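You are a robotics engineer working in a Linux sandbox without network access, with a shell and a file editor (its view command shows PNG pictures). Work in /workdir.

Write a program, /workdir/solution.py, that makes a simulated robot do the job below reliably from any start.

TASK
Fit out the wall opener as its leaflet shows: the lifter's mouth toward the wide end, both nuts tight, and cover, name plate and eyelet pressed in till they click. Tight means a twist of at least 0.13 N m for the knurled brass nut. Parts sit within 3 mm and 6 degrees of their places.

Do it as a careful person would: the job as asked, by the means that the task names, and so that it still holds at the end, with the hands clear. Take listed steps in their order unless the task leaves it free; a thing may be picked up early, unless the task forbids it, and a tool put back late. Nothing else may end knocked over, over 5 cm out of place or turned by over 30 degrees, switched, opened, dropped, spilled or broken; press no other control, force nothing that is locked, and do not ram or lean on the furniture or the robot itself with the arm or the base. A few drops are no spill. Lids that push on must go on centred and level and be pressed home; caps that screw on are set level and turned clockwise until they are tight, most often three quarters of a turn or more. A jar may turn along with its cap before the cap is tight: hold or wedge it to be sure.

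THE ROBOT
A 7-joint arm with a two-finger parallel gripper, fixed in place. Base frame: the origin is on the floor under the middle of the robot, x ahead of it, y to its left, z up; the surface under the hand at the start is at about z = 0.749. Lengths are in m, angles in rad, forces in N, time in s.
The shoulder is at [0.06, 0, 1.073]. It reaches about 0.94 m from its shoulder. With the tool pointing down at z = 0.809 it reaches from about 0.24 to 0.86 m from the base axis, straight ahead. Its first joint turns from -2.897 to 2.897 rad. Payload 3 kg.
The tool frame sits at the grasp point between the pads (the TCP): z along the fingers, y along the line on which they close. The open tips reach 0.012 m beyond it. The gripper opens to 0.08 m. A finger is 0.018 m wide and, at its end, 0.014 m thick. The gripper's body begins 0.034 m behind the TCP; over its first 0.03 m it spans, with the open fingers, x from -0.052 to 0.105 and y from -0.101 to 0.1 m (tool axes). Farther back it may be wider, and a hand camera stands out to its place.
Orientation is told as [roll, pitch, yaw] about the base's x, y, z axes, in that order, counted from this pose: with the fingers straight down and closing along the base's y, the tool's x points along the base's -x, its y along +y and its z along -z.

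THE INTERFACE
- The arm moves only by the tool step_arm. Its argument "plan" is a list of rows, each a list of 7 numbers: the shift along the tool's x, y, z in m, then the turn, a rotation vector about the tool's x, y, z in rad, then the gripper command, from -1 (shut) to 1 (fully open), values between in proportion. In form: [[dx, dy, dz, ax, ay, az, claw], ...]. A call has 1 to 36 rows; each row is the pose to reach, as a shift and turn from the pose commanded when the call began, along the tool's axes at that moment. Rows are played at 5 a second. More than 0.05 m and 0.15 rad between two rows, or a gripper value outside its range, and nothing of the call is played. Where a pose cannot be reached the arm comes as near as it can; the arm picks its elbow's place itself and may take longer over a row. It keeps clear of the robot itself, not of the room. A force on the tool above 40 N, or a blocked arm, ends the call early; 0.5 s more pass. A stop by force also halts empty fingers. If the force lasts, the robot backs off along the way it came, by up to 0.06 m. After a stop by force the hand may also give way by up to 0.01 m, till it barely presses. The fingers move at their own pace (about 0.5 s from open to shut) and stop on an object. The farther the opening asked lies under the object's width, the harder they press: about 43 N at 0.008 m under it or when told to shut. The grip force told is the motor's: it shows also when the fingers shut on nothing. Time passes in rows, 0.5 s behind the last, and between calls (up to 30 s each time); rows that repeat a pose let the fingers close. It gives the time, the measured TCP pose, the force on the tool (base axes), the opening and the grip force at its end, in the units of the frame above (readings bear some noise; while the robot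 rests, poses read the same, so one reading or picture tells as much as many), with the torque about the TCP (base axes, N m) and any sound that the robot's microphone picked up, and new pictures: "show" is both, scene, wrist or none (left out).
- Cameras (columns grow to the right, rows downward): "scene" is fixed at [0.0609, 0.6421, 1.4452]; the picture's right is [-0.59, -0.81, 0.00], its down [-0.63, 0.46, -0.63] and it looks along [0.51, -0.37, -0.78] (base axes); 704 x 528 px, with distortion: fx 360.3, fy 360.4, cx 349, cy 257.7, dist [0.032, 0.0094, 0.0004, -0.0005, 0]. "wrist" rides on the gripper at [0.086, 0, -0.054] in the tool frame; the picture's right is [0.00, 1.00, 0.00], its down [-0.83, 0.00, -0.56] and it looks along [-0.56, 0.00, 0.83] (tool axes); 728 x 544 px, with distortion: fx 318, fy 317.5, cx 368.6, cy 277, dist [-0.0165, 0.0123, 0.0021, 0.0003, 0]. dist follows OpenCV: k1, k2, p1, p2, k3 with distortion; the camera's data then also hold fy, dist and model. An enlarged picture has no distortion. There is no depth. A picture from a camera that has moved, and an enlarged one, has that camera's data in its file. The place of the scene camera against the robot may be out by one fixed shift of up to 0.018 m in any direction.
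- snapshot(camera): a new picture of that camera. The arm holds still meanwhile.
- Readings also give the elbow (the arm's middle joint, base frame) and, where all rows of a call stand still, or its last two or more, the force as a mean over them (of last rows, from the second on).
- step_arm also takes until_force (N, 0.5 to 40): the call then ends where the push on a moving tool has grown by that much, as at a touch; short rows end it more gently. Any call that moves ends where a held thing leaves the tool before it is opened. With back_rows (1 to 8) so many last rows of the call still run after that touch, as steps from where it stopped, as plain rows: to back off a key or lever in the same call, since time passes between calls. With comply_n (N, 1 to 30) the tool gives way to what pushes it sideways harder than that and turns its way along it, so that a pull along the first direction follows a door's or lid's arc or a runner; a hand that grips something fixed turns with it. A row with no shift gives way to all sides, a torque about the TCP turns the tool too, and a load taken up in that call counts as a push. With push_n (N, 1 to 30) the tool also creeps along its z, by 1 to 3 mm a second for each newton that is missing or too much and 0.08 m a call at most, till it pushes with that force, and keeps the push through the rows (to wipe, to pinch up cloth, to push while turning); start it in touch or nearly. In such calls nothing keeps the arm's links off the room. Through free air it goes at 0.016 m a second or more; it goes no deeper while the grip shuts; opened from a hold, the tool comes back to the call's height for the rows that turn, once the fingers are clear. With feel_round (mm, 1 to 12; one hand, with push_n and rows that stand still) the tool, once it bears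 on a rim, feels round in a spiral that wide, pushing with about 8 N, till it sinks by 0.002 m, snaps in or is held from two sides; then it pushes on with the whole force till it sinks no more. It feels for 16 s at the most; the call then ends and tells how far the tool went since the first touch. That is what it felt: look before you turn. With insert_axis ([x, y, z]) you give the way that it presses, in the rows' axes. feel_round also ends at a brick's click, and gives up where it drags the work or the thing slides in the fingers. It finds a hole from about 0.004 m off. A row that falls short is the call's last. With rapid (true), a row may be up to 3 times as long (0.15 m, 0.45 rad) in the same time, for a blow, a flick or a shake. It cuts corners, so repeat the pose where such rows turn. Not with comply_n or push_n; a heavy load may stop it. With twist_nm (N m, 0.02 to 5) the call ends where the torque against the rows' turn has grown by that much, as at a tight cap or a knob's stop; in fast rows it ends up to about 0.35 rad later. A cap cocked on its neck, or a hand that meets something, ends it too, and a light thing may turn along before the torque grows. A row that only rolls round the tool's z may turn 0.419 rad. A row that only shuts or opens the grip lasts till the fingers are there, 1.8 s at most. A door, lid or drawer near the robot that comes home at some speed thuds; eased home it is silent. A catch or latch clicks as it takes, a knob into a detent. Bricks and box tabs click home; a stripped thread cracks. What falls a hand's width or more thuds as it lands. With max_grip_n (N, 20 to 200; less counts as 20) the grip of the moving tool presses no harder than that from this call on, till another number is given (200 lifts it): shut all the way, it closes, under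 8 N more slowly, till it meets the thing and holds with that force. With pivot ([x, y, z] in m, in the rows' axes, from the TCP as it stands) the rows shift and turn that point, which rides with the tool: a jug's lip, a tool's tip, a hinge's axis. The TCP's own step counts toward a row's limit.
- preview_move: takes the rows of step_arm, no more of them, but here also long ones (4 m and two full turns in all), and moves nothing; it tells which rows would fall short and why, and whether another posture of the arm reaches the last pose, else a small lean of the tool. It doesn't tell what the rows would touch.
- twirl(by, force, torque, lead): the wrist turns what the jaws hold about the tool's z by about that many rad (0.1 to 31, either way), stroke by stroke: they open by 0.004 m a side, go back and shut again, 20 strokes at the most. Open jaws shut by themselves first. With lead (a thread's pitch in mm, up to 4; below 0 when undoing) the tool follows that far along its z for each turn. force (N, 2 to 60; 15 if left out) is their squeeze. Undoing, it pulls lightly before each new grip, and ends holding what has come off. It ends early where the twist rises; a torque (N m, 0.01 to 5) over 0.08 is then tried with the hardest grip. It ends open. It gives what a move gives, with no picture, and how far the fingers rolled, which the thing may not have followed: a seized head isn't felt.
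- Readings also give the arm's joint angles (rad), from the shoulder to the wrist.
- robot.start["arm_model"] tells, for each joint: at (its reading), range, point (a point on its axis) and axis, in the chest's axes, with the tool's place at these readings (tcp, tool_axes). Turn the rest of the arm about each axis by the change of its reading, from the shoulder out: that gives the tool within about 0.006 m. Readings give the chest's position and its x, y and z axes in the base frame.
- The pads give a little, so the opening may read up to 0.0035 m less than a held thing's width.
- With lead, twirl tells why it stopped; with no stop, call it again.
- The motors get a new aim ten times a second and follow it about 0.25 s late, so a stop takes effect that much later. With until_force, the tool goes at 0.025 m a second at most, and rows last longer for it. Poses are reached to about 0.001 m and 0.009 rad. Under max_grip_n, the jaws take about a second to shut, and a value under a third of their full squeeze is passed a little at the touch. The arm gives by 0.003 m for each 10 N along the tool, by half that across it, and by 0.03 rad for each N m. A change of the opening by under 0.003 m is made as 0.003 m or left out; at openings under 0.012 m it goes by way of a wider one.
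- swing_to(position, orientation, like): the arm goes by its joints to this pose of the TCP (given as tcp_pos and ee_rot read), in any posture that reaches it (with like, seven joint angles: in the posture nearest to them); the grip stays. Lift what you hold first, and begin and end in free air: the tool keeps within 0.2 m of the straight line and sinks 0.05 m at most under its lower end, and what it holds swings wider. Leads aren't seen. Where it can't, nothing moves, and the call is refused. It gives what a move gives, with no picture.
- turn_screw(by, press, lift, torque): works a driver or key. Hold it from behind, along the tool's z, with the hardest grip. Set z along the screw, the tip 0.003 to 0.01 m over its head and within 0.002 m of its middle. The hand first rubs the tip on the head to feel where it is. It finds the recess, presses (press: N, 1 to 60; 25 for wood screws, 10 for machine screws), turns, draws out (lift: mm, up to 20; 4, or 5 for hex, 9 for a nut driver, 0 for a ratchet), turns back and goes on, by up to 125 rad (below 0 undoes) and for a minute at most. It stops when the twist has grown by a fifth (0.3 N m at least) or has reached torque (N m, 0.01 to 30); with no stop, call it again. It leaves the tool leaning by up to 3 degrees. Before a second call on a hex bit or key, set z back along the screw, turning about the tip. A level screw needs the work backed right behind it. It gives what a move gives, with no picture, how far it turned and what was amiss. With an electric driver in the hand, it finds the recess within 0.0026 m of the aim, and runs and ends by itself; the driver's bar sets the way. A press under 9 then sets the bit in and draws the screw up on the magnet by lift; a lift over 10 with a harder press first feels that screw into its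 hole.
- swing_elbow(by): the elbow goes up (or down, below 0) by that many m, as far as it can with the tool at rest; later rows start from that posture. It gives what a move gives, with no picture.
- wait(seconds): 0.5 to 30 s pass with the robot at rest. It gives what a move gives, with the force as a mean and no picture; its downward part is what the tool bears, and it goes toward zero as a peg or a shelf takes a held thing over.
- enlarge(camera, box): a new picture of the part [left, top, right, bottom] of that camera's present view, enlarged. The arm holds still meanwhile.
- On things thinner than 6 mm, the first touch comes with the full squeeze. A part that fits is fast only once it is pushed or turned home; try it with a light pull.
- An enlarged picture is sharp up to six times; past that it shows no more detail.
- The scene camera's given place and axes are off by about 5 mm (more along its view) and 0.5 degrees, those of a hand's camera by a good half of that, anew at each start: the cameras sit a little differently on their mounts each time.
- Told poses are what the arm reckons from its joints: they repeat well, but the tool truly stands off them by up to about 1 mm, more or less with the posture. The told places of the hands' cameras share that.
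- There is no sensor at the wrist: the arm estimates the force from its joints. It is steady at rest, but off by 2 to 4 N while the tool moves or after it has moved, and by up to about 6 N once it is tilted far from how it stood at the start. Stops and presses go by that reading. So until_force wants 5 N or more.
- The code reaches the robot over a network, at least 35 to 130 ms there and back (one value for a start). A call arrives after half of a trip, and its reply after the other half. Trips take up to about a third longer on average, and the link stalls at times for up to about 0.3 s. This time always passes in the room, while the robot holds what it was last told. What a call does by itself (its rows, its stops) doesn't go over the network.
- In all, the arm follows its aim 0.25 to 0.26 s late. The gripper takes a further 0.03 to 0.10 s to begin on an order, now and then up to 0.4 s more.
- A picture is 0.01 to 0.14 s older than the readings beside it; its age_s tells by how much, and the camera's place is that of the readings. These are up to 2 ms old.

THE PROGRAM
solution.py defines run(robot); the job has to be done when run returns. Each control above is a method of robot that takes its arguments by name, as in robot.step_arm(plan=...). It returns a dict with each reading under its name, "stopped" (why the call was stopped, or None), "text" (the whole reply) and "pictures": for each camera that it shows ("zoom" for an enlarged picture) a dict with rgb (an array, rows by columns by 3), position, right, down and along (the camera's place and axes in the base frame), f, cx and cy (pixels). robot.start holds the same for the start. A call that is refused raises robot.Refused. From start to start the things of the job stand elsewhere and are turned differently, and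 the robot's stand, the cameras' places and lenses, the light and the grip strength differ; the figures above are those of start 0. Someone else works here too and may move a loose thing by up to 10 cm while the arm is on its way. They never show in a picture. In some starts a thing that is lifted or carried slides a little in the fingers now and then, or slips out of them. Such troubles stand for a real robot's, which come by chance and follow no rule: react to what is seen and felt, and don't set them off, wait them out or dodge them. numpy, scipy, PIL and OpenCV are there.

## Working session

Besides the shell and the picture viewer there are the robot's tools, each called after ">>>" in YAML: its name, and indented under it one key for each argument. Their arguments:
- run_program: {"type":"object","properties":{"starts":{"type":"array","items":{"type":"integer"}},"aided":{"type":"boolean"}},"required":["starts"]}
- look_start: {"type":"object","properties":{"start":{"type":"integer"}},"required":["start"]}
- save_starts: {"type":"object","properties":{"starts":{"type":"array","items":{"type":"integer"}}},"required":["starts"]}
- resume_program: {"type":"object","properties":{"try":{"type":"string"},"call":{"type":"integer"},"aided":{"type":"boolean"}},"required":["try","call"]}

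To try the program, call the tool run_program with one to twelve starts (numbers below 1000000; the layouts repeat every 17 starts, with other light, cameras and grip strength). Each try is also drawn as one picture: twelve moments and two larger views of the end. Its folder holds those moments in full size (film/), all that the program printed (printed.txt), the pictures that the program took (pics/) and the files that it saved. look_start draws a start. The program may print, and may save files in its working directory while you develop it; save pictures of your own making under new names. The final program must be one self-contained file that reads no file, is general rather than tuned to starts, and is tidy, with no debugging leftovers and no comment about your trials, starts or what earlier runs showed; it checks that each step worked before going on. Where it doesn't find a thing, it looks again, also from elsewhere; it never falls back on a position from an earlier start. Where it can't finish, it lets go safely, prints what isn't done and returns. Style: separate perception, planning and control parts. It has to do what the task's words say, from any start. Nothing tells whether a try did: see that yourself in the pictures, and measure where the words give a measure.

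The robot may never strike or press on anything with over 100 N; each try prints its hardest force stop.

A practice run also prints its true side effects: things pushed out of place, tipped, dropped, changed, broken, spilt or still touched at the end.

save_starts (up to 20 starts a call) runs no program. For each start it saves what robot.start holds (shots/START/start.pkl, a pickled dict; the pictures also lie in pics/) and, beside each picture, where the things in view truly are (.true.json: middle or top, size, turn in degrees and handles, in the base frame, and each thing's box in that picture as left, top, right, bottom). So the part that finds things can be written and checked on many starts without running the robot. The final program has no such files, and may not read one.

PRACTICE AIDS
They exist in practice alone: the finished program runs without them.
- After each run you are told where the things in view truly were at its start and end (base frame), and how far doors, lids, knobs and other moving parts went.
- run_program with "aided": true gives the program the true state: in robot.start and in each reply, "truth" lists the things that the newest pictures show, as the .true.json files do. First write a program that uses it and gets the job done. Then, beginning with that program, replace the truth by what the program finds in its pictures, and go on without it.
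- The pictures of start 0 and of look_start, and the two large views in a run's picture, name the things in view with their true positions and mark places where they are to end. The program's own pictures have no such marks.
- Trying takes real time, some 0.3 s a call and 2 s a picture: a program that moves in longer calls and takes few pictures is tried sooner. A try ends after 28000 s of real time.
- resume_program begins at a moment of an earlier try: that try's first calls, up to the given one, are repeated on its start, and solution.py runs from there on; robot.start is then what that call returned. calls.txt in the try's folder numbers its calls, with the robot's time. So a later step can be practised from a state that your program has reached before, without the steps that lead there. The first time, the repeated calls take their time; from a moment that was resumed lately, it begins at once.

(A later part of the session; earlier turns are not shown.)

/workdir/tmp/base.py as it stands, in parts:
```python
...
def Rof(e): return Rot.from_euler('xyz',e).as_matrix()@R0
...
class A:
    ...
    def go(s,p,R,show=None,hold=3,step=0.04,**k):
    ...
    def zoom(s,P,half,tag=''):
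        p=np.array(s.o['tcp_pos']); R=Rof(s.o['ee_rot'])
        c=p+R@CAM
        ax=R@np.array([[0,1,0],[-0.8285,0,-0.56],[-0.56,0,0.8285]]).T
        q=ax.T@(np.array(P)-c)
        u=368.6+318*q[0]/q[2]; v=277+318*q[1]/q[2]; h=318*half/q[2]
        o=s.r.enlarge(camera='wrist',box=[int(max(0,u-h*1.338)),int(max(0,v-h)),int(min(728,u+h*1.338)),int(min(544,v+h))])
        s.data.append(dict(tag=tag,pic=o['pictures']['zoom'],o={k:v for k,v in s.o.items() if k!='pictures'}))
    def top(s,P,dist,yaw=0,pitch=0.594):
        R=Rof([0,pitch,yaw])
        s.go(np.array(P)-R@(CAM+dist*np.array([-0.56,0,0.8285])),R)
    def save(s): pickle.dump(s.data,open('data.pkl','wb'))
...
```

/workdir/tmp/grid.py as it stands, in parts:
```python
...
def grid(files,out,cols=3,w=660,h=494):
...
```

View /workdir/tmp/a.png

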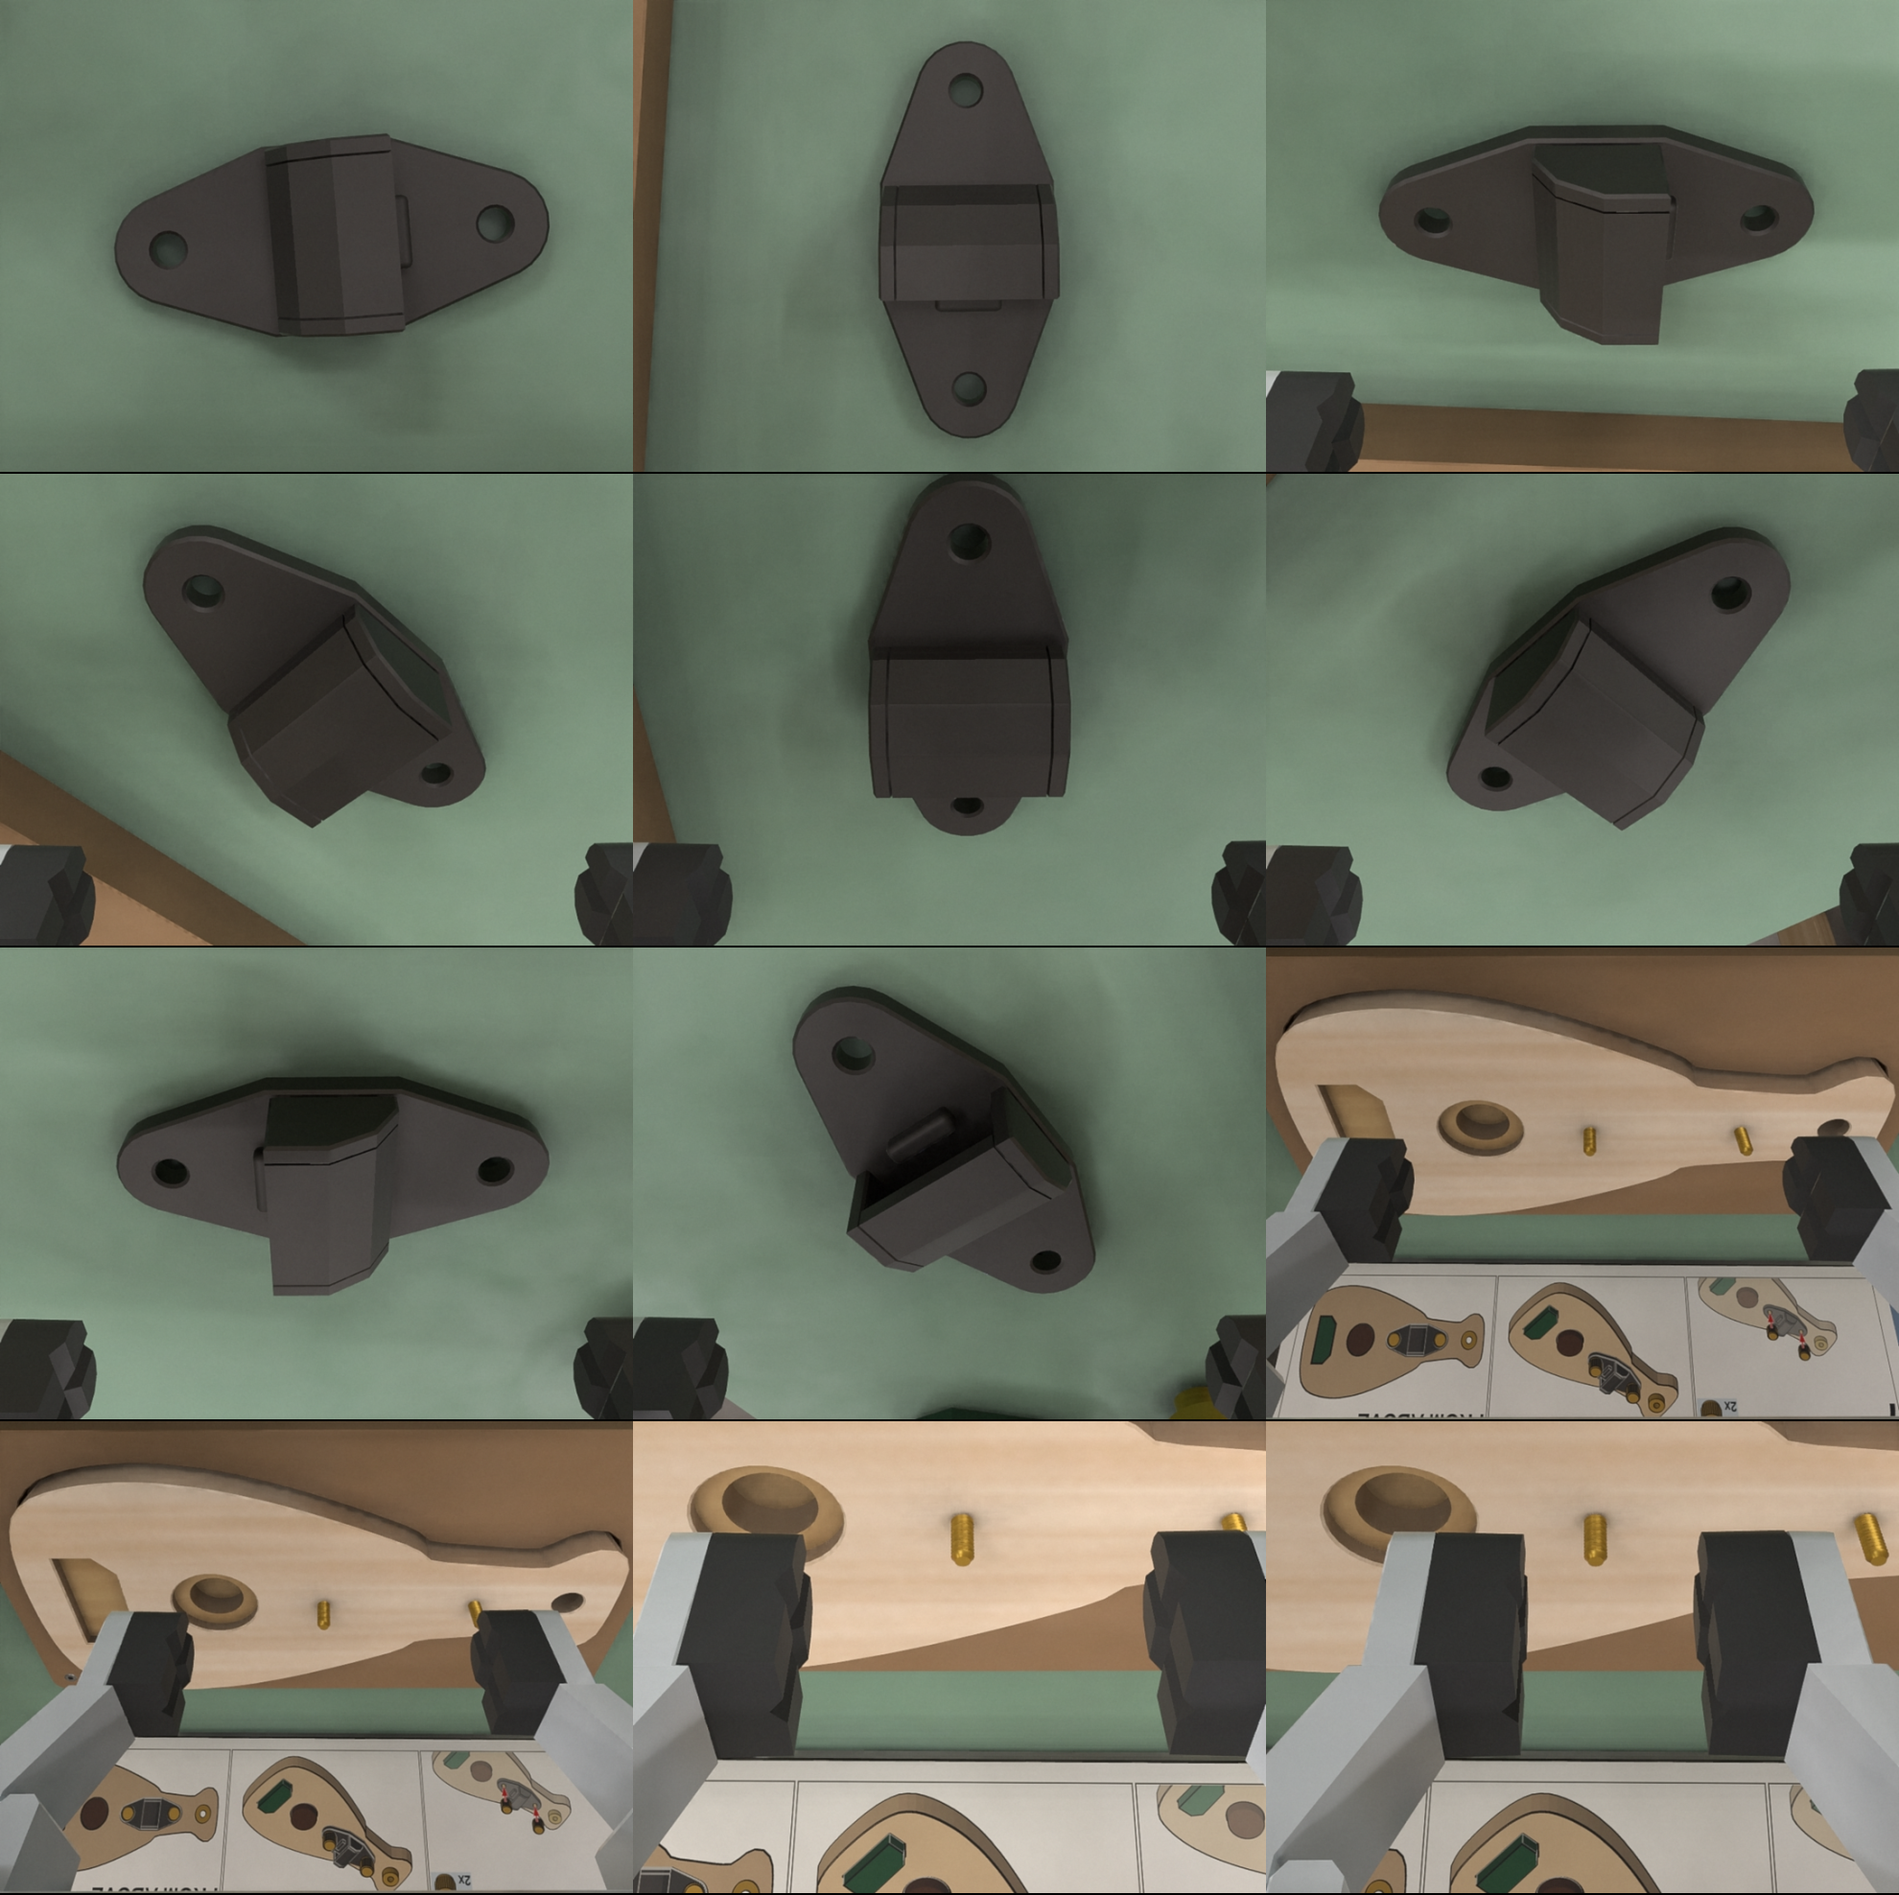

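```bash
cd /workdir; cat > tmp/geo.py <<'E'
import numpy as np,cv2,pickle,json
def cam(pic): return np.array(pic['position']),np.array([pic['right'],pic['down'],pic['along']])
def proj(pic,P):
    c,M=cam(pic); q=(P-c)@M.T
    x,y=q[...,0]/q[...,2],q[...,1]/q[...,2]
    if 'dist' in pic:
        k1,k2,p1,p2,k3=pic['dist']; r=x*x+y*y; s=1+k1*r+k2*r*r+k3*r**3
        x,y=x*s+2*p1*x*y+p2*(r+2*x*x),y*s+p1*(r+2*y*y)+2*p2*x*y
    return np.stack([pic['cx']+pic['f']*x,pic['cy']+pic.get('fy',pic['f'])*y],-1)
def rect(pic,O,yaw,xr,yr,res,gridmm=10):
    xs=np.arange(xr[0],xr[1],res); ys=np.arange(yr[1],yr[0],-res)
    X,Y=np.meshgrid(xs,ys); c,s=np.cos(yaw),np.sin(yaw)
    P=np.stack([O[0]+(c*X-s*Y)/1e3,O[1]+(s*X+c*Y)/1e3,O[2]+0*X],-1)
    uv=proj(pic,P).astype(np.float32)
    im=cv2.remap(pic['rgb'][...,::-1],uv[...,0],uv[...,1],cv2.INTER_LINEAR)
    if gridmm:
      for x in range(int(np.ceil(xr[0]/gridmm))*gridmm,int(xr[1]),gridmm):
        u=int(round((x-xr[0])/res)); cv2.putText(im,str(x),(u-10,12),0,0.4,(0,0,255),1)
        for y in range(int(np.ceil(yr[0]/gridmm))*gridmm,int(yr[1]),gridmm):
            v=int(round((yr[1]-y)/res)); cv2.circle(im,(u,v),1,(0,0,255),-1); cv2.putText(im,str(y),(0,v+4),0,0.4,(0,0,255),1)
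    return im
def loadpic(f):
    d=json.load(open(f[:-4]+'.json')); d['rgb']=cv2.imread(f)[...,::-1].copy(); return d
E
python3 - <<'E'
import sys; sys.path.insert(0,'tmp')
from geo import *
D=pickle.load(open('runs/005_start1/data.pkl','rb'))
a=rect(D[1]['pic'],[0.53,0.41,0.768],-np.pi/2,(-170,170),(-100,100),0.2)
cv2.imwrite('tmp/a.png',a)
E
```

```text
(no output)
```

View /workdir/tmp/a.png

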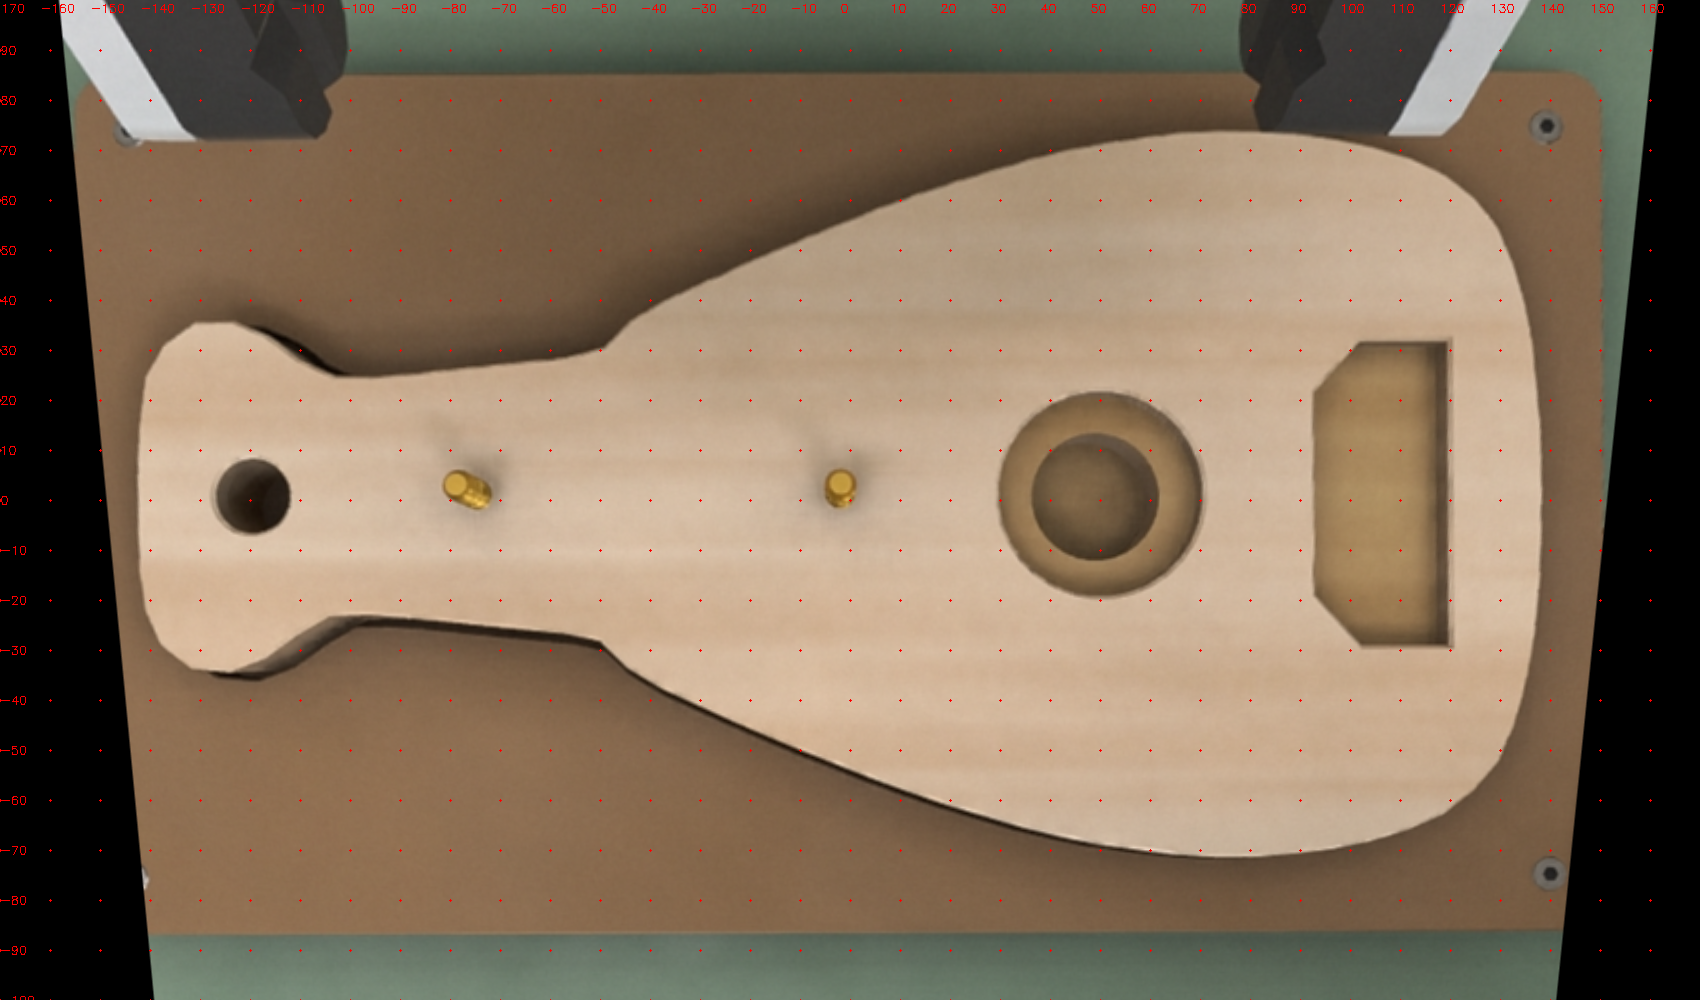

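```bash
cd /workdir; cat > tmp/outl.py <<'E'
import sys; sys.path.insert(0,'tmp')
from geo import *
D=pickle.load(open('runs/005_start1/data.pkl','rb'))
a=rect(D[1]['pic'],[0.53,0.41,0.768],-np.pi/2,(-170,170),(-100,100),0.2,0)
m=(a[...,1]>130).astype(np.uint8)
m=cv2.morphologyEx(m,cv2.MORPH_OPEN,np.ones((9,9)))
c=max(cv2.findContours(m,cv2.RETR_EXTERNAL,cv2.CHAIN_APPROX_NONE)[0],key=len)
p=cv2.approxPolyDP(c,1.3,True)[:,0]*0.2
p=np.c_[p[:,0]-170+2.2,100-p[:,1]-1.1]
print(np.round(p[p[:,1]<3],1).tolist())
E
python3 tmp/outl.py
```

```text
[[-140.0, -15.3], [-139.2, -18.7], [-138.8, -23.1], [-136.2, -29.1], [-134.2, -31.3], [-129.6, -34.7], [-125.8, -35.1], [-120.8, -35.1], [-115.2, -32.9], [-108.6, -28.1], [-101.2, -24.1], [-92.8, -23.9], [-83.8, -24.5], [-71.0, -26.1], [-68.4, -26.1], [-67.4, -26.5], [-55.4, -27.3], [-47.8, -29.1], [-42.0, -34.7], [-36.4, -38.1], [-17.8, -46.7], [8.8, -57.5], [21.4, -61.9], [36.8, -66.5], [53.6, -70.1], [65.6, -71.7], [74.8, -72.3], [83.6, -72.3], [99.0, -70.7], [103.4, -69.5], [105.6, -69.3], [114.6, -66.5], [118.4, -64.5], [120.4, -63.9], [126.8, -58.9], [131.6, -53.3], [134.8, -46.1], [137.6, -35.7], [139.0, -27.9], [139.6, -19.1], [140.0, -17.9], [140.0, -11.7], [140.4, -8.7]]
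```

```bash
cd /workdir; cat > tmp/ba.py <<'E'
import sys; sys.path.insert(0,'tmp')
from geo import *
from scipy.spatial.transform import Rotation as Rot
from scipy.optimize import least_squares
HALF=np.array([(140.3,0),(140,13),(139,27),(137.4,36),(134.8,46),(131.6,53.2),(126.8,58.9),(120.4,63.7),(114,66.6),(105,69.3),(98,70.7),(84,72.2),(75,72.3),(65,71.6),(53.6,70),(36.8,66.4),(21.4,61.8),(8.8,57.4),(-17.8,46.6),(-36.4,38),(-42,34.6),(-47.8,29.2),(-55.4,27.4),(-70,26),(-84,24.5),(-93,23.8),(-101.2,24.1),(-108.6,28.2),(-115.2,32.8),(-120.8,35),(-129.4,34.8),(-136,29.4),(-138.8,23.1),(-140,14),(-140.3,0)])
def circle(cx,r,z,n):
    a=np.arange(n)*2*np.pi/n; o=np.c_[np.cos(a),np.sin(a),0*a]
    return o*r+[cx,0,z],np.c_[-o[:,1],o[:,0],0*a],o
def poly(V,z,counts):
    P=[];T=[]
    for a,b,n in zip(V,np.roll(V,-1,0),counts):
        if n==0: continue
        s=(np.arange(n)+1)/(n+1); P.append(a+s[:,None]*(b-a)); T.append(np.tile((b-a)/np.linalg.norm(b-a),(n,1)))
    P=np.vstack(P);T=np.vstack(T)
    return np.c_[P,np.full(len(P),z)],np.c_[T,0*T[:,0]],np.c_[T[:,1],-T[:,0],0*T[:,0]]
G0=dict(hx=-117.5,hr=7.3,hz=-0.7,pr=20.4,pz=-0.7,ir=12.9,iz=-5,sx0=94.8,sx1=121.6,sy=30.4,sc=9.3,sz=-0.7,s1=0,s2=-72,sr=2,sh=14,oz=-0.5,og=0,ox=0,px=52)
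def model(g):
    V=np.array([(g['sx1'],-g['sy']),(g['sx1'],g['sy']),(g['sx0']+g['sc'],g['sy']),(g['sx0'],g['sy']-g['sc']),(g['sx0'],-g['sy']+g['sc']),(g['sx0']+g['sc'],-g['sy'])])
    O=np.vstack([HALF,HALF[-2:0:-1]*[1,-1]]); L=np.linalg.norm(np.roll(O,-1,0)-O,axis=1)
    o=list(poly(O,g['oz'],(L/4).astype(int))); o[0]=o[0]+o[2]*g['og']+[g['ox'],0,0]
    parts=[(circle(g['hx'],g['hr'],g['hz'],30),1),(circle(g['px'],g['pr'],g['pz'],60),1),(circle(g['px'],g['ir'],g['iz'],40),1),(poly(V,g['sz'],[25,8,6,18,6,8]),1),
           (circle(g['s1'],g['sr'],g['sh'],16),0),(circle(g['s2'],g['sr'],g['sh'],16),0),(o,-1)]
    return [np.vstack([p[0][k] for p in parts]) for k in range(3)]+[np.concatenate([np.full(len(p[0][0]),p[1]) for p in parts]),np.concatenate([np.full(len(p[0][0]),i) for i,p in enumerate(parts)])]
def fix(pic,m,e=None):
    c,M=cam(pic); q=dict(pic)
    q['position']=c+M.T@m[:3]*1e-3; M2=Rot.from_rotvec(m[3:6]*1e-3).as_matrix()@M
    if e is not None:
        q['position']=q['position']+e[:3]*1e-3; M2=M2@Rot.from_rotvec(e[3:]*1e-3).as_matrix()
    q['right'],q['down'],q['along']=M2
    if len(m)>6: q['f']=pic['f']*(1+m[6]*1e-3)
    return q
def measure(pic,P,T,O,pol,reach):
    if 'sm' not in pic: pic['sm']=cv2.GaussianBlur(pic['rgb'].astype(np.float32),(0,0),0.8)
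    uv=proj(pic,P); t=proj(pic,P+T*1e-4)-uv; t/=np.linalg.norm(t,axis=1)[:,None]
    n=np.c_[t[:,1],-t[:,0]]; n*=np.sign(((proj(pic,P+O*1e-4)-uv)*n).sum(1))[:,None]
    c,M=cam(pic); sc=((P-c)@M[2])/pic['f']*1e3
    r=max(3,int(reach/np.median(sc))); off=np.arange(-r-1,r+2)
    prof=0
    for k in (-2,-1,0,1,2):
        q=(uv[:,None]+n[:,None]*off[None,:,None]+t[:,None]*k).astype(np.float32)
        prof=prof+cv2.remap(pic['sm'],q[...,0],q[...,1],cv2.INTER_LINEAR)/5
    g=(prof[:,2:]-prof[:,:-2])/2; mag=np.linalg.norm(g,axis=2); mag=np.where(pol[:,None]*g.sum(2)<0,0,mag)
    w=mag*np.exp(-0.5*(off[1:-1]/r)**2); k=np.clip(w.argmax(1),1,2*r-1); i=np.arange(len(P))
    a,b,d=mag[i,k-1],mag[i,k],mag[i,k+1]; sub=np.clip(0.5*(a-d)/np.minimum(a-2*b+d,-1e-6),-1,1)
    h,wd=pic['rgb'].shape[:2]
    ok=(b>3)&(b>=a)&(b>=d)&(uv[:,0]>r+3)&(uv[:,1]>r+3)&(uv[:,0]<wd-r-3)&(uv[:,1]<h-r-3)
    return uv+n*(k-r+sub)[:,None],n,ok,sc
def world(p,P): return (Rot.from_rotvec(p[3:]*1e-3).as_matrix()@Rot.from_euler('z',-np.pi/2).as_matrix()@P.T).T*1e-3+np.array([0.53,0.41,0.768])+p[:3]*1e-3
if __name__=='__main__':
    D=[d for d in pickle.load(open('runs/005_start1/data.pkl','rb')) if d['tag'] in('plq','feat')]
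    keys=[k for k in G0 if k not in('px',)]; nv=len(D)
    x=np.zeros(13+len(keys)+6*nv)
    def un(x):
        g=dict(G0)
        for k,v in zip(keys,x[13:]): g[k]+=v
        return x[:7],x[7:13],g,x[13+len(keys):].reshape(nv,6)
    for it,reach in enumerate((5,3,2,1,0.7,0.5,0.5)):
        m,p,g,E=un(x); P,T,O,pol,idx=model(g); W=world(p,P); Rw=lambda V:world(p,V)*1e3-world(p,0*V)*1e3
        H=[measure(fix(d['pic'],m,e),W,Rw(T),Rw(O),pol,reach) for d,e in zip(D,E)]
        act=np.arange(len(x)) if it>=3 else np.r_[0:6,7:13]
        def res(y,raw=False):
            z=x.copy(); z[act]=y
            m,p,g,E=un(z); W=world(p,model(g)[0])
            r=[(((proj(fix(d['pic'],m,e),W[ok])-h[ok])*n[ok]).sum(1)*sc[ok]) for d,e,(h,n,ok,sc) in zip(D,E,H)]
            if raw: return r
            r=np.concatenate(r)/(reach*0.15); r=np.sign(r)*np.sqrt(np.log1p(r*r))
            return np.r_[r,(E/[0.3,0.3,0.3,1,1,1]).ravel()*3,z[13:13+len(keys)]/1,(g['pz']+0.7)*100,m[6]*0.01]
        s=least_squares(res,x[act],max_nfev=8); x[act]=s.x
        m,p,g,E=un(x); r=res(s.x,True)
        print(reach,'cam',m.round(2),'plq',p.round(2),'med',np.median(np.abs(np.concatenate(r))).round(3))
    print({k:round(float(v),2) for k,v in g.items()})
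    for d,e,rr in zip(D,E,r): print(d['o']['ee_rot'],e.round(2),np.median(np.abs(rr)).round(3),len(rr))
    ri=np.concatenate([idx[h[2]] for h in H]); r=np.concatenate(r)
    print([np.median(np.abs(r[ri==i])).round(3) for i in range(7)])
    pickle.dump((m,p,g),open('tmp/ba1.pkl','wb'))
E
time python3 tmp/ba.py
```

```text
5 cam [-2.76 -1.48  0.69  1.52  1.3  -2.52  0.  ] plq [ 0.07 -0.88  0.11 -1.1   1.94  0.29] med 0.175
3 cam [-2.89 -1.46  0.69  1.37  0.88 -2.18  0.  ] plq [ 0.09 -0.9   0.13 -1.1   2.76  0.72] med 0.13
2 cam [-2.89 -1.45  0.67  1.38  0.87 -1.94  0.  ] plq [ 0.09 -0.9   0.15 -1.06  2.66  0.95] med 0.123
1 cam [-2.78 -1.13  1.26 -0.53  1.52 -3.3  -3.3 ] plq [ 0.2  -0.97  0.17 -3.02  1.22 -0.54] med 0.063
0.7 cam [-2.79 -1.08  1.24 -0.73  1.45 -3.42 -3.39] plq [ 0.2  -0.96  0.21 -3.36  1.32 -0.6 ] med 0.053
0.5 cam [-2.8  -1.06  1.25 -0.84  1.4  -3.36 -3.46] plq [ 0.2  -0.95  0.22 -3.5   1.39 -0.53] med 0.051
0.5 cam [-2.79 -1.04  1.24 -0.86  1.42 -3.37 -3.49] plq [ 0.21 -0.95  0.25 -3.57  1.48 -0.49] med 0.05
{'hx': -117.22, 'hr': 7.44, 'hz': -0.27, 'pr': 20.45, 'pz': -0.7, 'ir': 12.93, 'iz': -4.95, 'sx0': 94.57, 'sx1': 121.34, 'sy': 30.39, 'sc': 9.64, 'sz': -0.76, 's1': 0.02, 's2': -72.07, 'sr': 1.92, 'sh': 13.2, 'oz': -0.48, 'og': 0.01, 'ox': -0.39, 'px': 52.0}
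[0.0, 0.0, -0.003] [-0.    0.02  0.08  0.41 -0.32 -1.24] 0.041 360
[-0.002, 0.45, 0.0] [ 0.2  -0.07  0.03 -0.44  0.5  -0.32] 0.054 373
[0.0, 0.003, 0.801] [ 0.25  0.09  0.09  0.29  0.17 -0.44] 0.047 322
[-0.004, 0.45, 0.796] [ 0.19 -0.1  -0.02 -0.56  0.4   0.18] 0.049 333
[0.0, 0.002, 1.567] [ 0.08  0.25  0.05 -0.48  0.17 -0.26] 0.055 267
[0.003, 0.45, 1.567] [ 0.21  0.05 -0.29 -0.3   0.41  0.24] 0.064 263
[0.0, 0.002, 2.398] [-0.12  0.1  -0.25  0.21 -0.03  0.25] 0.051 326
[-0.003, 0.452, 2.395] [-0.01  0.09  0.01 -0.65  0.03  0.68] 0.055 345
[-0.003, 0.0, 3.098] [-0.12 -0.05 -0.1   0.39 -0.13  0.71] 0.042 349
[-0.004, 0.449, 3.094] [-0.02 -0.18  0.11 -0.46  0.27  0.33] 0.054 374
[-0.005, 0.0, -2.382] [0.14 0.1  0.22 0.62 0.31 0.61] 0.052 363
[-0.005, 0.45, -2.389] [ 0.13 -0.21  0.08  0.3   0.43 -0.24] 0.06 336
[0.0, 0.501, -0.002] [-0.07  0.1  -0.01 -0.18 -0.08 -0.1 ] 0.042 142
[0.002, 0.004, 0.004] [ 0.01  0.05  0.09  0.32  0.02 -0.33] 0.037 148
[0.0, -0.002, 1.571] [-0.08  0.19  0.    0.15  0.07 -0.15] 0.051 181
[0.0, 0.499, 0.004] [-0.14 -0.03  0.17  0.06 -0.21  0.01] 0.06 92
[0.0, -0.002, 0.0] [-0.18 -0.1   0.04  0.13 -0.2   0.09] 0.039 93
[0.0, 0.002, 1.567] [-0.08 -0.16  0.02  0.16 -0.1  -0.06] 0.04 96
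[0.002, 0.497, 0.0] [-0.1  -0.17 -0.    0.27 -0.16  0.04] 0.092 16
[0.002, -0.002, 0.004] [-0.02  0.01 -0.03 -0.02 -0.05 -0.01] 0.052 12
[0.0, 0.003, 1.566] [ 0.01  0.03  0.   -0.02  0.01  0.01] 0.103 15
[0.0, 0.497, 0.0] [-0.03 -0.   -0.01  0.   -0.04  0.  ] 0.095 16
[0.002, 0.004, -0.004] [-0.11  0.17 -0.11 -0.19 -0.21 -0.12] 0.094 14
[-0.002, 0.004, 1.571] [ 0.02 -0.17 -0.11  0.25  0.02  0.01] 0.18 14
[0.004, 0.501, 0.005] [-0.06 -0.22 -0.03  0.38 -0.13  0.03] 0.046 37
[0.0, 0.005, -0.004] [-0.13  0.29 -0.04 -0.35 -0.19 -0.25] 0.023 46
[0.002, -0.004, 1.569] [ 0.04 -0.09  0.02  0.    0.06  0.01] 0.058 44
[np.float64(0.039), np.float64(0.051), np.float64(0.038), np.float64(0.042), np.float64(0.07), np.float64(0.089), np.float64(0.065)]
real	0m23.471s
user	0m30.558s
sys	0m0.400s
```

```bash
cd /workdir; cat tmp/base.py > solution.py; cat >> solution.py <<'E'
def run(robot):
    T={}
    for t in robot.start['truth']: T.setdefault(t['name'],t)
    a=A(robot)
    for n,h in(('green name plate',0.035),('brass hanging eyelet',0.02),('knurled brass nut',0.02),('pot magnet',0.02),('walnut magnet cover',0.03)):
        P=np.array(T[n]['centre'])
        if 'magnet'==n[-6:]:
            a.go([0.45,0.5,0.95],Rof([0,0,0]))
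            for yaw,pitch,d in ((0.8,0.0,0.2),(0.8,-0.2,0.15),(2.4,0,0.2),(3.9,0.594,0.2),(2.4,0,0.2)):
                a.top(P,d,yaw,pitch); a.zoom(P,h,n)
            a.go([0.45,0.5,0.95],Rof([0,0,0.8]))
            continue
        k=0.07 if 'cover' in n else 0.03 if 'nut' in n else 0
        for yaw,pitch,d in ((0,0.594,0.2+k),(0,0,0.14+k*1.5),(0,-0.3,0.16+k*1.5),(0,0,0.26),(2.4,0,0.26),(2.4,0,0.15+k*1.7),(2.4,0,0.26),(0,0,0.26)):
            a.top(P,d,yaw,pitch)
            if d!=0.26: a.zoom(P,h,n)
    a.go([0.45,0.45,0.95],Rof([0,0,0]))
    a.go([0.45,0.38,0.9],Rof([0,0,-0.8]))
    a.go([0.45,0.38,0.9],Rof([0,-0.3,-1.3]))
    a.zoom([0.45,0.155,0.8],0.15,'rack')
    a.go([0.45,0.38,1.0],Rof([0,0,0]))
    a.top([0.45,0.155,0.8],0.3,0,0.594)
    a.zoom([0.45,0.155,0.8],0.18,'rack')
    pic=robot.start['pictures']['scene']
    for yaw in (0.1,-0.7,1.0,1.9):
        a.go([0.36,0.3,1.05],Rof([0,0,yaw]))
        q=np.array([pic['right'],pic['down'],pic['along']])@(a.p+[0,0,0.04]-pic['position'])
        u,v=pic['cx']+pic['f']*q[0]/q[2],pic['cy']+pic['f']*q[1]/q[2]
        o=robot.enlarge(camera='scene',box=[max(0,int(u-130)),max(0,int(v-100)),int(u+130),int(v+100)])
        a.data.append(dict(tag='hand',pic=o['pictures']['zoom'],o={k:v for k,v in a.o.items() if k!='pictures'}))
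    a.save()
E
```

```text
(no output)
```

>>> run_program:
  starts: [1]
  aided: true

```text
start 1: the program ran to its end; ended at 129 s after 75 calls; force stops 0; side effects: none; picture: runs/006_start1/film.png
truly, at the start (base frame, m): pot magnet middle [0.563, 0.623, 0.745], turned -34.0 degrees; hooded iron lifter middle [0.364, 0.464, 0.752], turned 94.0 degrees; walnut magnet cover middle [0.303, 0.205, 0.748], turned -74.0 degrees; green name plate middle [0.313, 0.357, 0.747], turned -136.0 degrees; brass hanging eyelet middle [0.375, 0.341, 0.748], turned -110.0 degrees; knurled brass nut middle [0.288, 0.267, 0.748], turned 139.0 degrees; knurled brass nut middle [0.383, 0.215, 0.748], turned 27.0 degrees; opener plaque middle [0.53, 0.41, 0.766], turned -90.0 degrees; caddy end panel middle [0.385, 0.155, 0.808], turned 0.0 degrees; caddy cross divider middle [0.363, 0.11, 0.779], turned 0.0 degrees; blue fixings pack middle [0.335, 0.73, 0.755], turned -95.0 degrees; caddy cross divider middle [0.565, 0.155, 0.779], turned 0.0 degrees; caddy end panel middle [0.543, 0.11, 0.808], turned 0.0 degrees
truly, at the end (base frame, m): pot magnet middle [0.563, 0.623, 0.745], turned -34.0 degrees; hooded iron lifter middle [0.364, 0.464, 0.752], turned 94.0 degrees; walnut magnet cover middle [0.303, 0.205, 0.748], turned -74.0 degrees; green name plate middle [0.313, 0.357, 0.747], turned -136.0 degrees; brass hanging eyelet middle [0.375, 0.341, 0.748], turned -110.0 degrees; knurled brass nut middle [0.288, 0.267, 0.748], turned 139.0 degrees; knurled brass nut middle [0.383, 0.215, 0.748], turned 27.0 degrees; caddy end panel middle [0.385, 0.155, 0.808], turned 0.0 degrees; caddy cross divider middle [0.363, 0.11, 0.779],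 turned 0.0 degrees; opener plaque middle [0.53, 0.41, 0.766], turned -90.0 degrees; caddy end panel middle [0.543, 0.11, 0.808], turned 0.0 degrees; caddy cross divider middle [0.565, 0.155, 0.779], turned 0.0 degrees; pine slat middle [0.45, 0.065, 0.758], turned -90.0 degrees; pine slat middle [0.45, 0.028, 0.758], turned -90.0 degrees; pine slat middle [0.45, -0.01, 0.758], turned -90.0 degrees
truly, parts that move: brown carton right top flap turns from 90 (shut) to 0 (open) degrees: -0 at the start, -0 to -0 on the way, -0 at the end; brown carton right wall turns from 90 (shut) to 0 (open) degrees: 2 at the start, 2 to 2 on the way, 2 at the end
79, 3.035, -1.031, 0.85, 1.517]
elbow: [0.1421, -0.196, 1.321]
out of reach, approached as far as the arm can: row 1 (row 1: the arm would meet the robot's body; short by 0.015 m and 0.07 rad)
joints allow a turn about the tool's z of: [0.524, 0.0]
chest position: [0.0, 0.0002, 1.073]
chest axes: [[1.0, 0.0, -0.0001], [0.0, 1.0, 0.0], [0.0001, 0.0, 1.0]]
[0.2434 0.205  0.9094] err [0.5 0.2 0.1] [ 2. -2. -2.] [-0.8, -1.5, -3.2] [-0.13, -1.43, -3.03] 0.08 0.1 None {}
[0.3469 0.1647 0.9094] err [ 0.2 -0.  -0.6] [1. 6. 0.] [-2.1, -1.0, -1.5] [-1.99, -1.05, -1.33] 0.08 0.1 None {}
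[0.3507 0.1613 0.9169] err [ 0.2  0.3 -0.1] [1. 6. 0.] [-0.9, 0.2, -1.7] [-0.59, 0.16, -1.63] 0.08 0.1 None {}
[0.3469 0.1647 0.9094] err [ 0.4  0.3 -0. ] [1. 6. 0.] [0.6, -1.5, 0.2] [0.75, -1.09, 0.08] 0.08 0.1 None {}
[0.2434 0.205  0.9094] err [0.  0.  0.3] [5. 3. 2.] [0.2, -2.5, -1.3] [0.03, -2.61, -1.05] 0.08 0.0 None {}
[0.45 0.45 0.95] err [ 0.5  0.1 -0.7] [5. 2. 2.] [-0.2, -1.1, -2.0] [0.13, -1.5, -1.27] 0.08 0.1 None {}
[0.45 0.38 0.9 ] err [ 0.7  0.2 -0.6] [ 3. -0.  2.] [-1.0, -0.8, -0.7] [-0.44, -0.59, -1.13] 0.08 0.1 None {}
[0.45 0.38 0.9 ] err [ 0.2 -1.2  0.7] [241. 140. 456.] [0.0, 0.7, -3.2] None 0.08 0.1 None {'out of reach, approached as far as the arm can': 'row 1 (row 1: joint 1, 7 at its end (1 is at the shoulder); short by 0.002 m and 0.07 rad)'}
[0.45 0.38 1.  ] err [ 19.4 -22.2  -2.9] [240. 141. 452.] [-0.4, -1.7, -2.9] [-0.03, -1.29, -3.36] 0.08 0.1 None {}
clock: 115.4
tcp_pos: [0.4694, 0.3578, 0.9971]
ee_rot: [0.264, 0.082, 0.466]
contact_force: [-0.4, -1.7, -2.9]
mean force: [-0.03, -1.29, -3.36]
ft_torque: [0.31, 0.01, -0.11]
finger_gap: 0.08
grip_force: 0.1
joint angles: [2.405, -0.836, -1.595, 2.128, -0.648, 1.075, 0.679]
elbow: [0.2901, -0.097, 1.2841]
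joints allow a turn about the tool's z of: [1.92, -4.538]
chest position: [-0.0001, 0.0002, 1.073]
chest axes: [[1.0, 0.0, 0.0], [0.0, 1.0, 0.0], [0.0, 0.0, 1.0]]
[0.4909 0.155  1.0071] err [-0.5  0.5 -0.2] [ 2.  3. -2.] [-1.5, -0.4, -2.7] [-1.24, -1.25, -2.46] 0.08 0.0 None {}
[0.36 0.3  1.05] err [0.  1.  0.1] [ 5.  0. -2.] [-0.3, -0.7, -0.7] [-0.44, -0.75, -0.69] 0.08 0.0 None {}
[0.36 0.3  1.05] err [ 0.2  0.8 -0.2] [-0. -4.  2.] [-0.6, -0.3, -0.7] [-0.42, -0.53, -0.85] 0.08 0.1 None {}
[0.36 0.3  1.05] err [-0.1  0.8 -0.4] [-0.  4. -5.] [0.8, -2.1, -1.7] [0.67, -2.07, -1.77] 0.08 0.0 None {}
[0.36 0.3  1.05] err [ 0.1  0.6 -0.2] [-1.  5. -5.] [-1.3, -1.2, -2.8] [-1.35, -1.04, -2.61] 0.08 0.0 None {}
```

```bash
cd /workdir; grep -A12 "out of reach" runs/006_start1/printed.txt | grep -E "out of reach|joint angles|elbow" | cut -c1-250 | head -20; python3 - <<'E'
import sys; sys.path.insert(0,'tmp')
import pickle; from grid import grid
D=pickle.load(open('runs/006_start1/data.pkl','rb'))
print([(i,d['tag'],d['o']['joint angles']) for i,d in enumerate(D)])
grid([d['pic']['rgb'][...,::-1] for d in D if d['tag'] in('rack','hand')][:12],'tmp/a.png',3)
E
```

```text
[0.1945 0.205  0.8877] err [52.1 -0.1  8.5] [  2. 272.  -2.] [0.0, -0.7, -1.6] None 0.08 0.0 None {'out of reach, approached as far as the arm can': "row 1 (row 1: the arm would meet the robot's body; short by 0.015 m and 0.07 rad)"}
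joint angles: [1.616, -0.801, -1.079, 3.035, -1.031, 0.85, 1.517]
elbow: [0.1421, -0.196, 1.321]
out of reach, approached as far as the arm can: row 1 (row 1: the arm would meet the robot's body; short by 0.015 m and 0.07 rad)
[0.45 0.38 0.9 ] err [ 0.2 -1.2  0.7] [241. 140. 456.] [0.0, 0.7, -3.2] None 0.08 0.1 None {'out of reach, approached as far as the arm can': 'row 1 (row 1: joint 1, 7 at its end (1 is at the shoulder); short by 0.002 m and 0.07 rad)'}
joint angles: [2.405, -0.836, -1.595, 2.128, -0.648, 1.075, 0.679]
elbow: [0.2901, -0.097, 1.2841]
[(0, 'green name plate', [0.777, 0.353, -0.03, 2.194, 0.452, 1.105, 0.435]), (1, 'green name plate', [1.073, 0.258, -0.115, 2.581, 0.096, 0.302, 0.873]), (2, 'green name plate', [1.798, 0.255, -0.778, 2.693, -0.593, 0.14, 1.634]), (3, 'green name plate', [1.815, 0.328, -0.75, 2.566, 0.6, 0.396, -1.869]), (4, 'brass hanging eyelet', [1.295, 0.555, -0.695, 2.021, 0.682, 1.326, 0.194]), (5, 'brass hanging eyelet', [1.67, 0.445, -0.756, 2.445, 0.721, 0.466, 0.304]), (6, 'brass hanging eyelet', [2.009, 0.454, -0.894, 2.632, 0.663, 0.126, 0.538]), (7, 'brass hanging eyelet', [2.857, -0.553, -2.145, 2.442, -0.927, 0.585, -0.929]), (8, 'knurled brass nut', [1.836, 0.302, -1.197, 2.433, 0.632, 1.234, 0.171]), (9, 'knurled brass nut', [1.768, -0.129, -0.953, 2.904, -0.323, 0.332, 1.122]), (10, 'knurled brass nut', [1.461, -0.166, -0.552, 2.96, -1.192, 0.347, 2.047]), (11, 'knurled brass nut', [2.086, -0.689, -1.536, 2.784, -1.133, 0.775, -0.841]), (12, 'pot magnet', [1.182, 1.059, -0.492, 1.065, 0.475, 1.119, -0.096]), (13, 'pot magnet', [1.236, 1.075, -0.497, 1.227, 0.579, 0.77, -0.173]), (14, 'pot magnet', [0.953, 1.171, -0.215, 0.771, 0.211, 1.216, -1.606]), (15, 'pot magnet', [0.983, 0.782, -0.117, 1.735, -0.22, 0.037, -2.758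]), (16, 'pot magnet', [0.972, 1.178, -0.26, 0.768, 0.255, 1.218, -1.616]), (17, 'walnut magnet cover', [1.381, -0.066, -0.888, 2.512, 0.239, 1.21, 0.358]), (18, 'walnut magnet cover', [1.597, -0.763, -1.061, 3.021, -0.963, 0.829, 1.457]), (19, 'walnut magnet cover', [1.616, -0.801, -1.079, 3.035, -1.031, 0.85, 1.517]), (20, 'walnut magnet cover', [1.693, -1.178, -1.349, 2.806, -1.225, 1.274, -1.052]), (21, 'rack', [2.857, -0.504, -2.066, 2.199, -0.663, 0.812, 2.072]), (22, 'rack', [2.152, -0.764, -1.658, 1.99, -0.4, 1.639, 0.761]), (23, 'hand', [1.892, -0.675, -1.007, 2.461, -0.613, 1.159, 1.175]), (24, 'hand', [1.742, -0.557, -0.888, 2.475, -0.483, 1.091, 1.869]), (25, 'hand', [2.039, -0.838, -1.1, 2.438, -0.759, 1.274, 0.394]), (26, 'hand', [2.15, -1.016, -1.143, 2.417, -0.895, 1.407, -0.403])]
```

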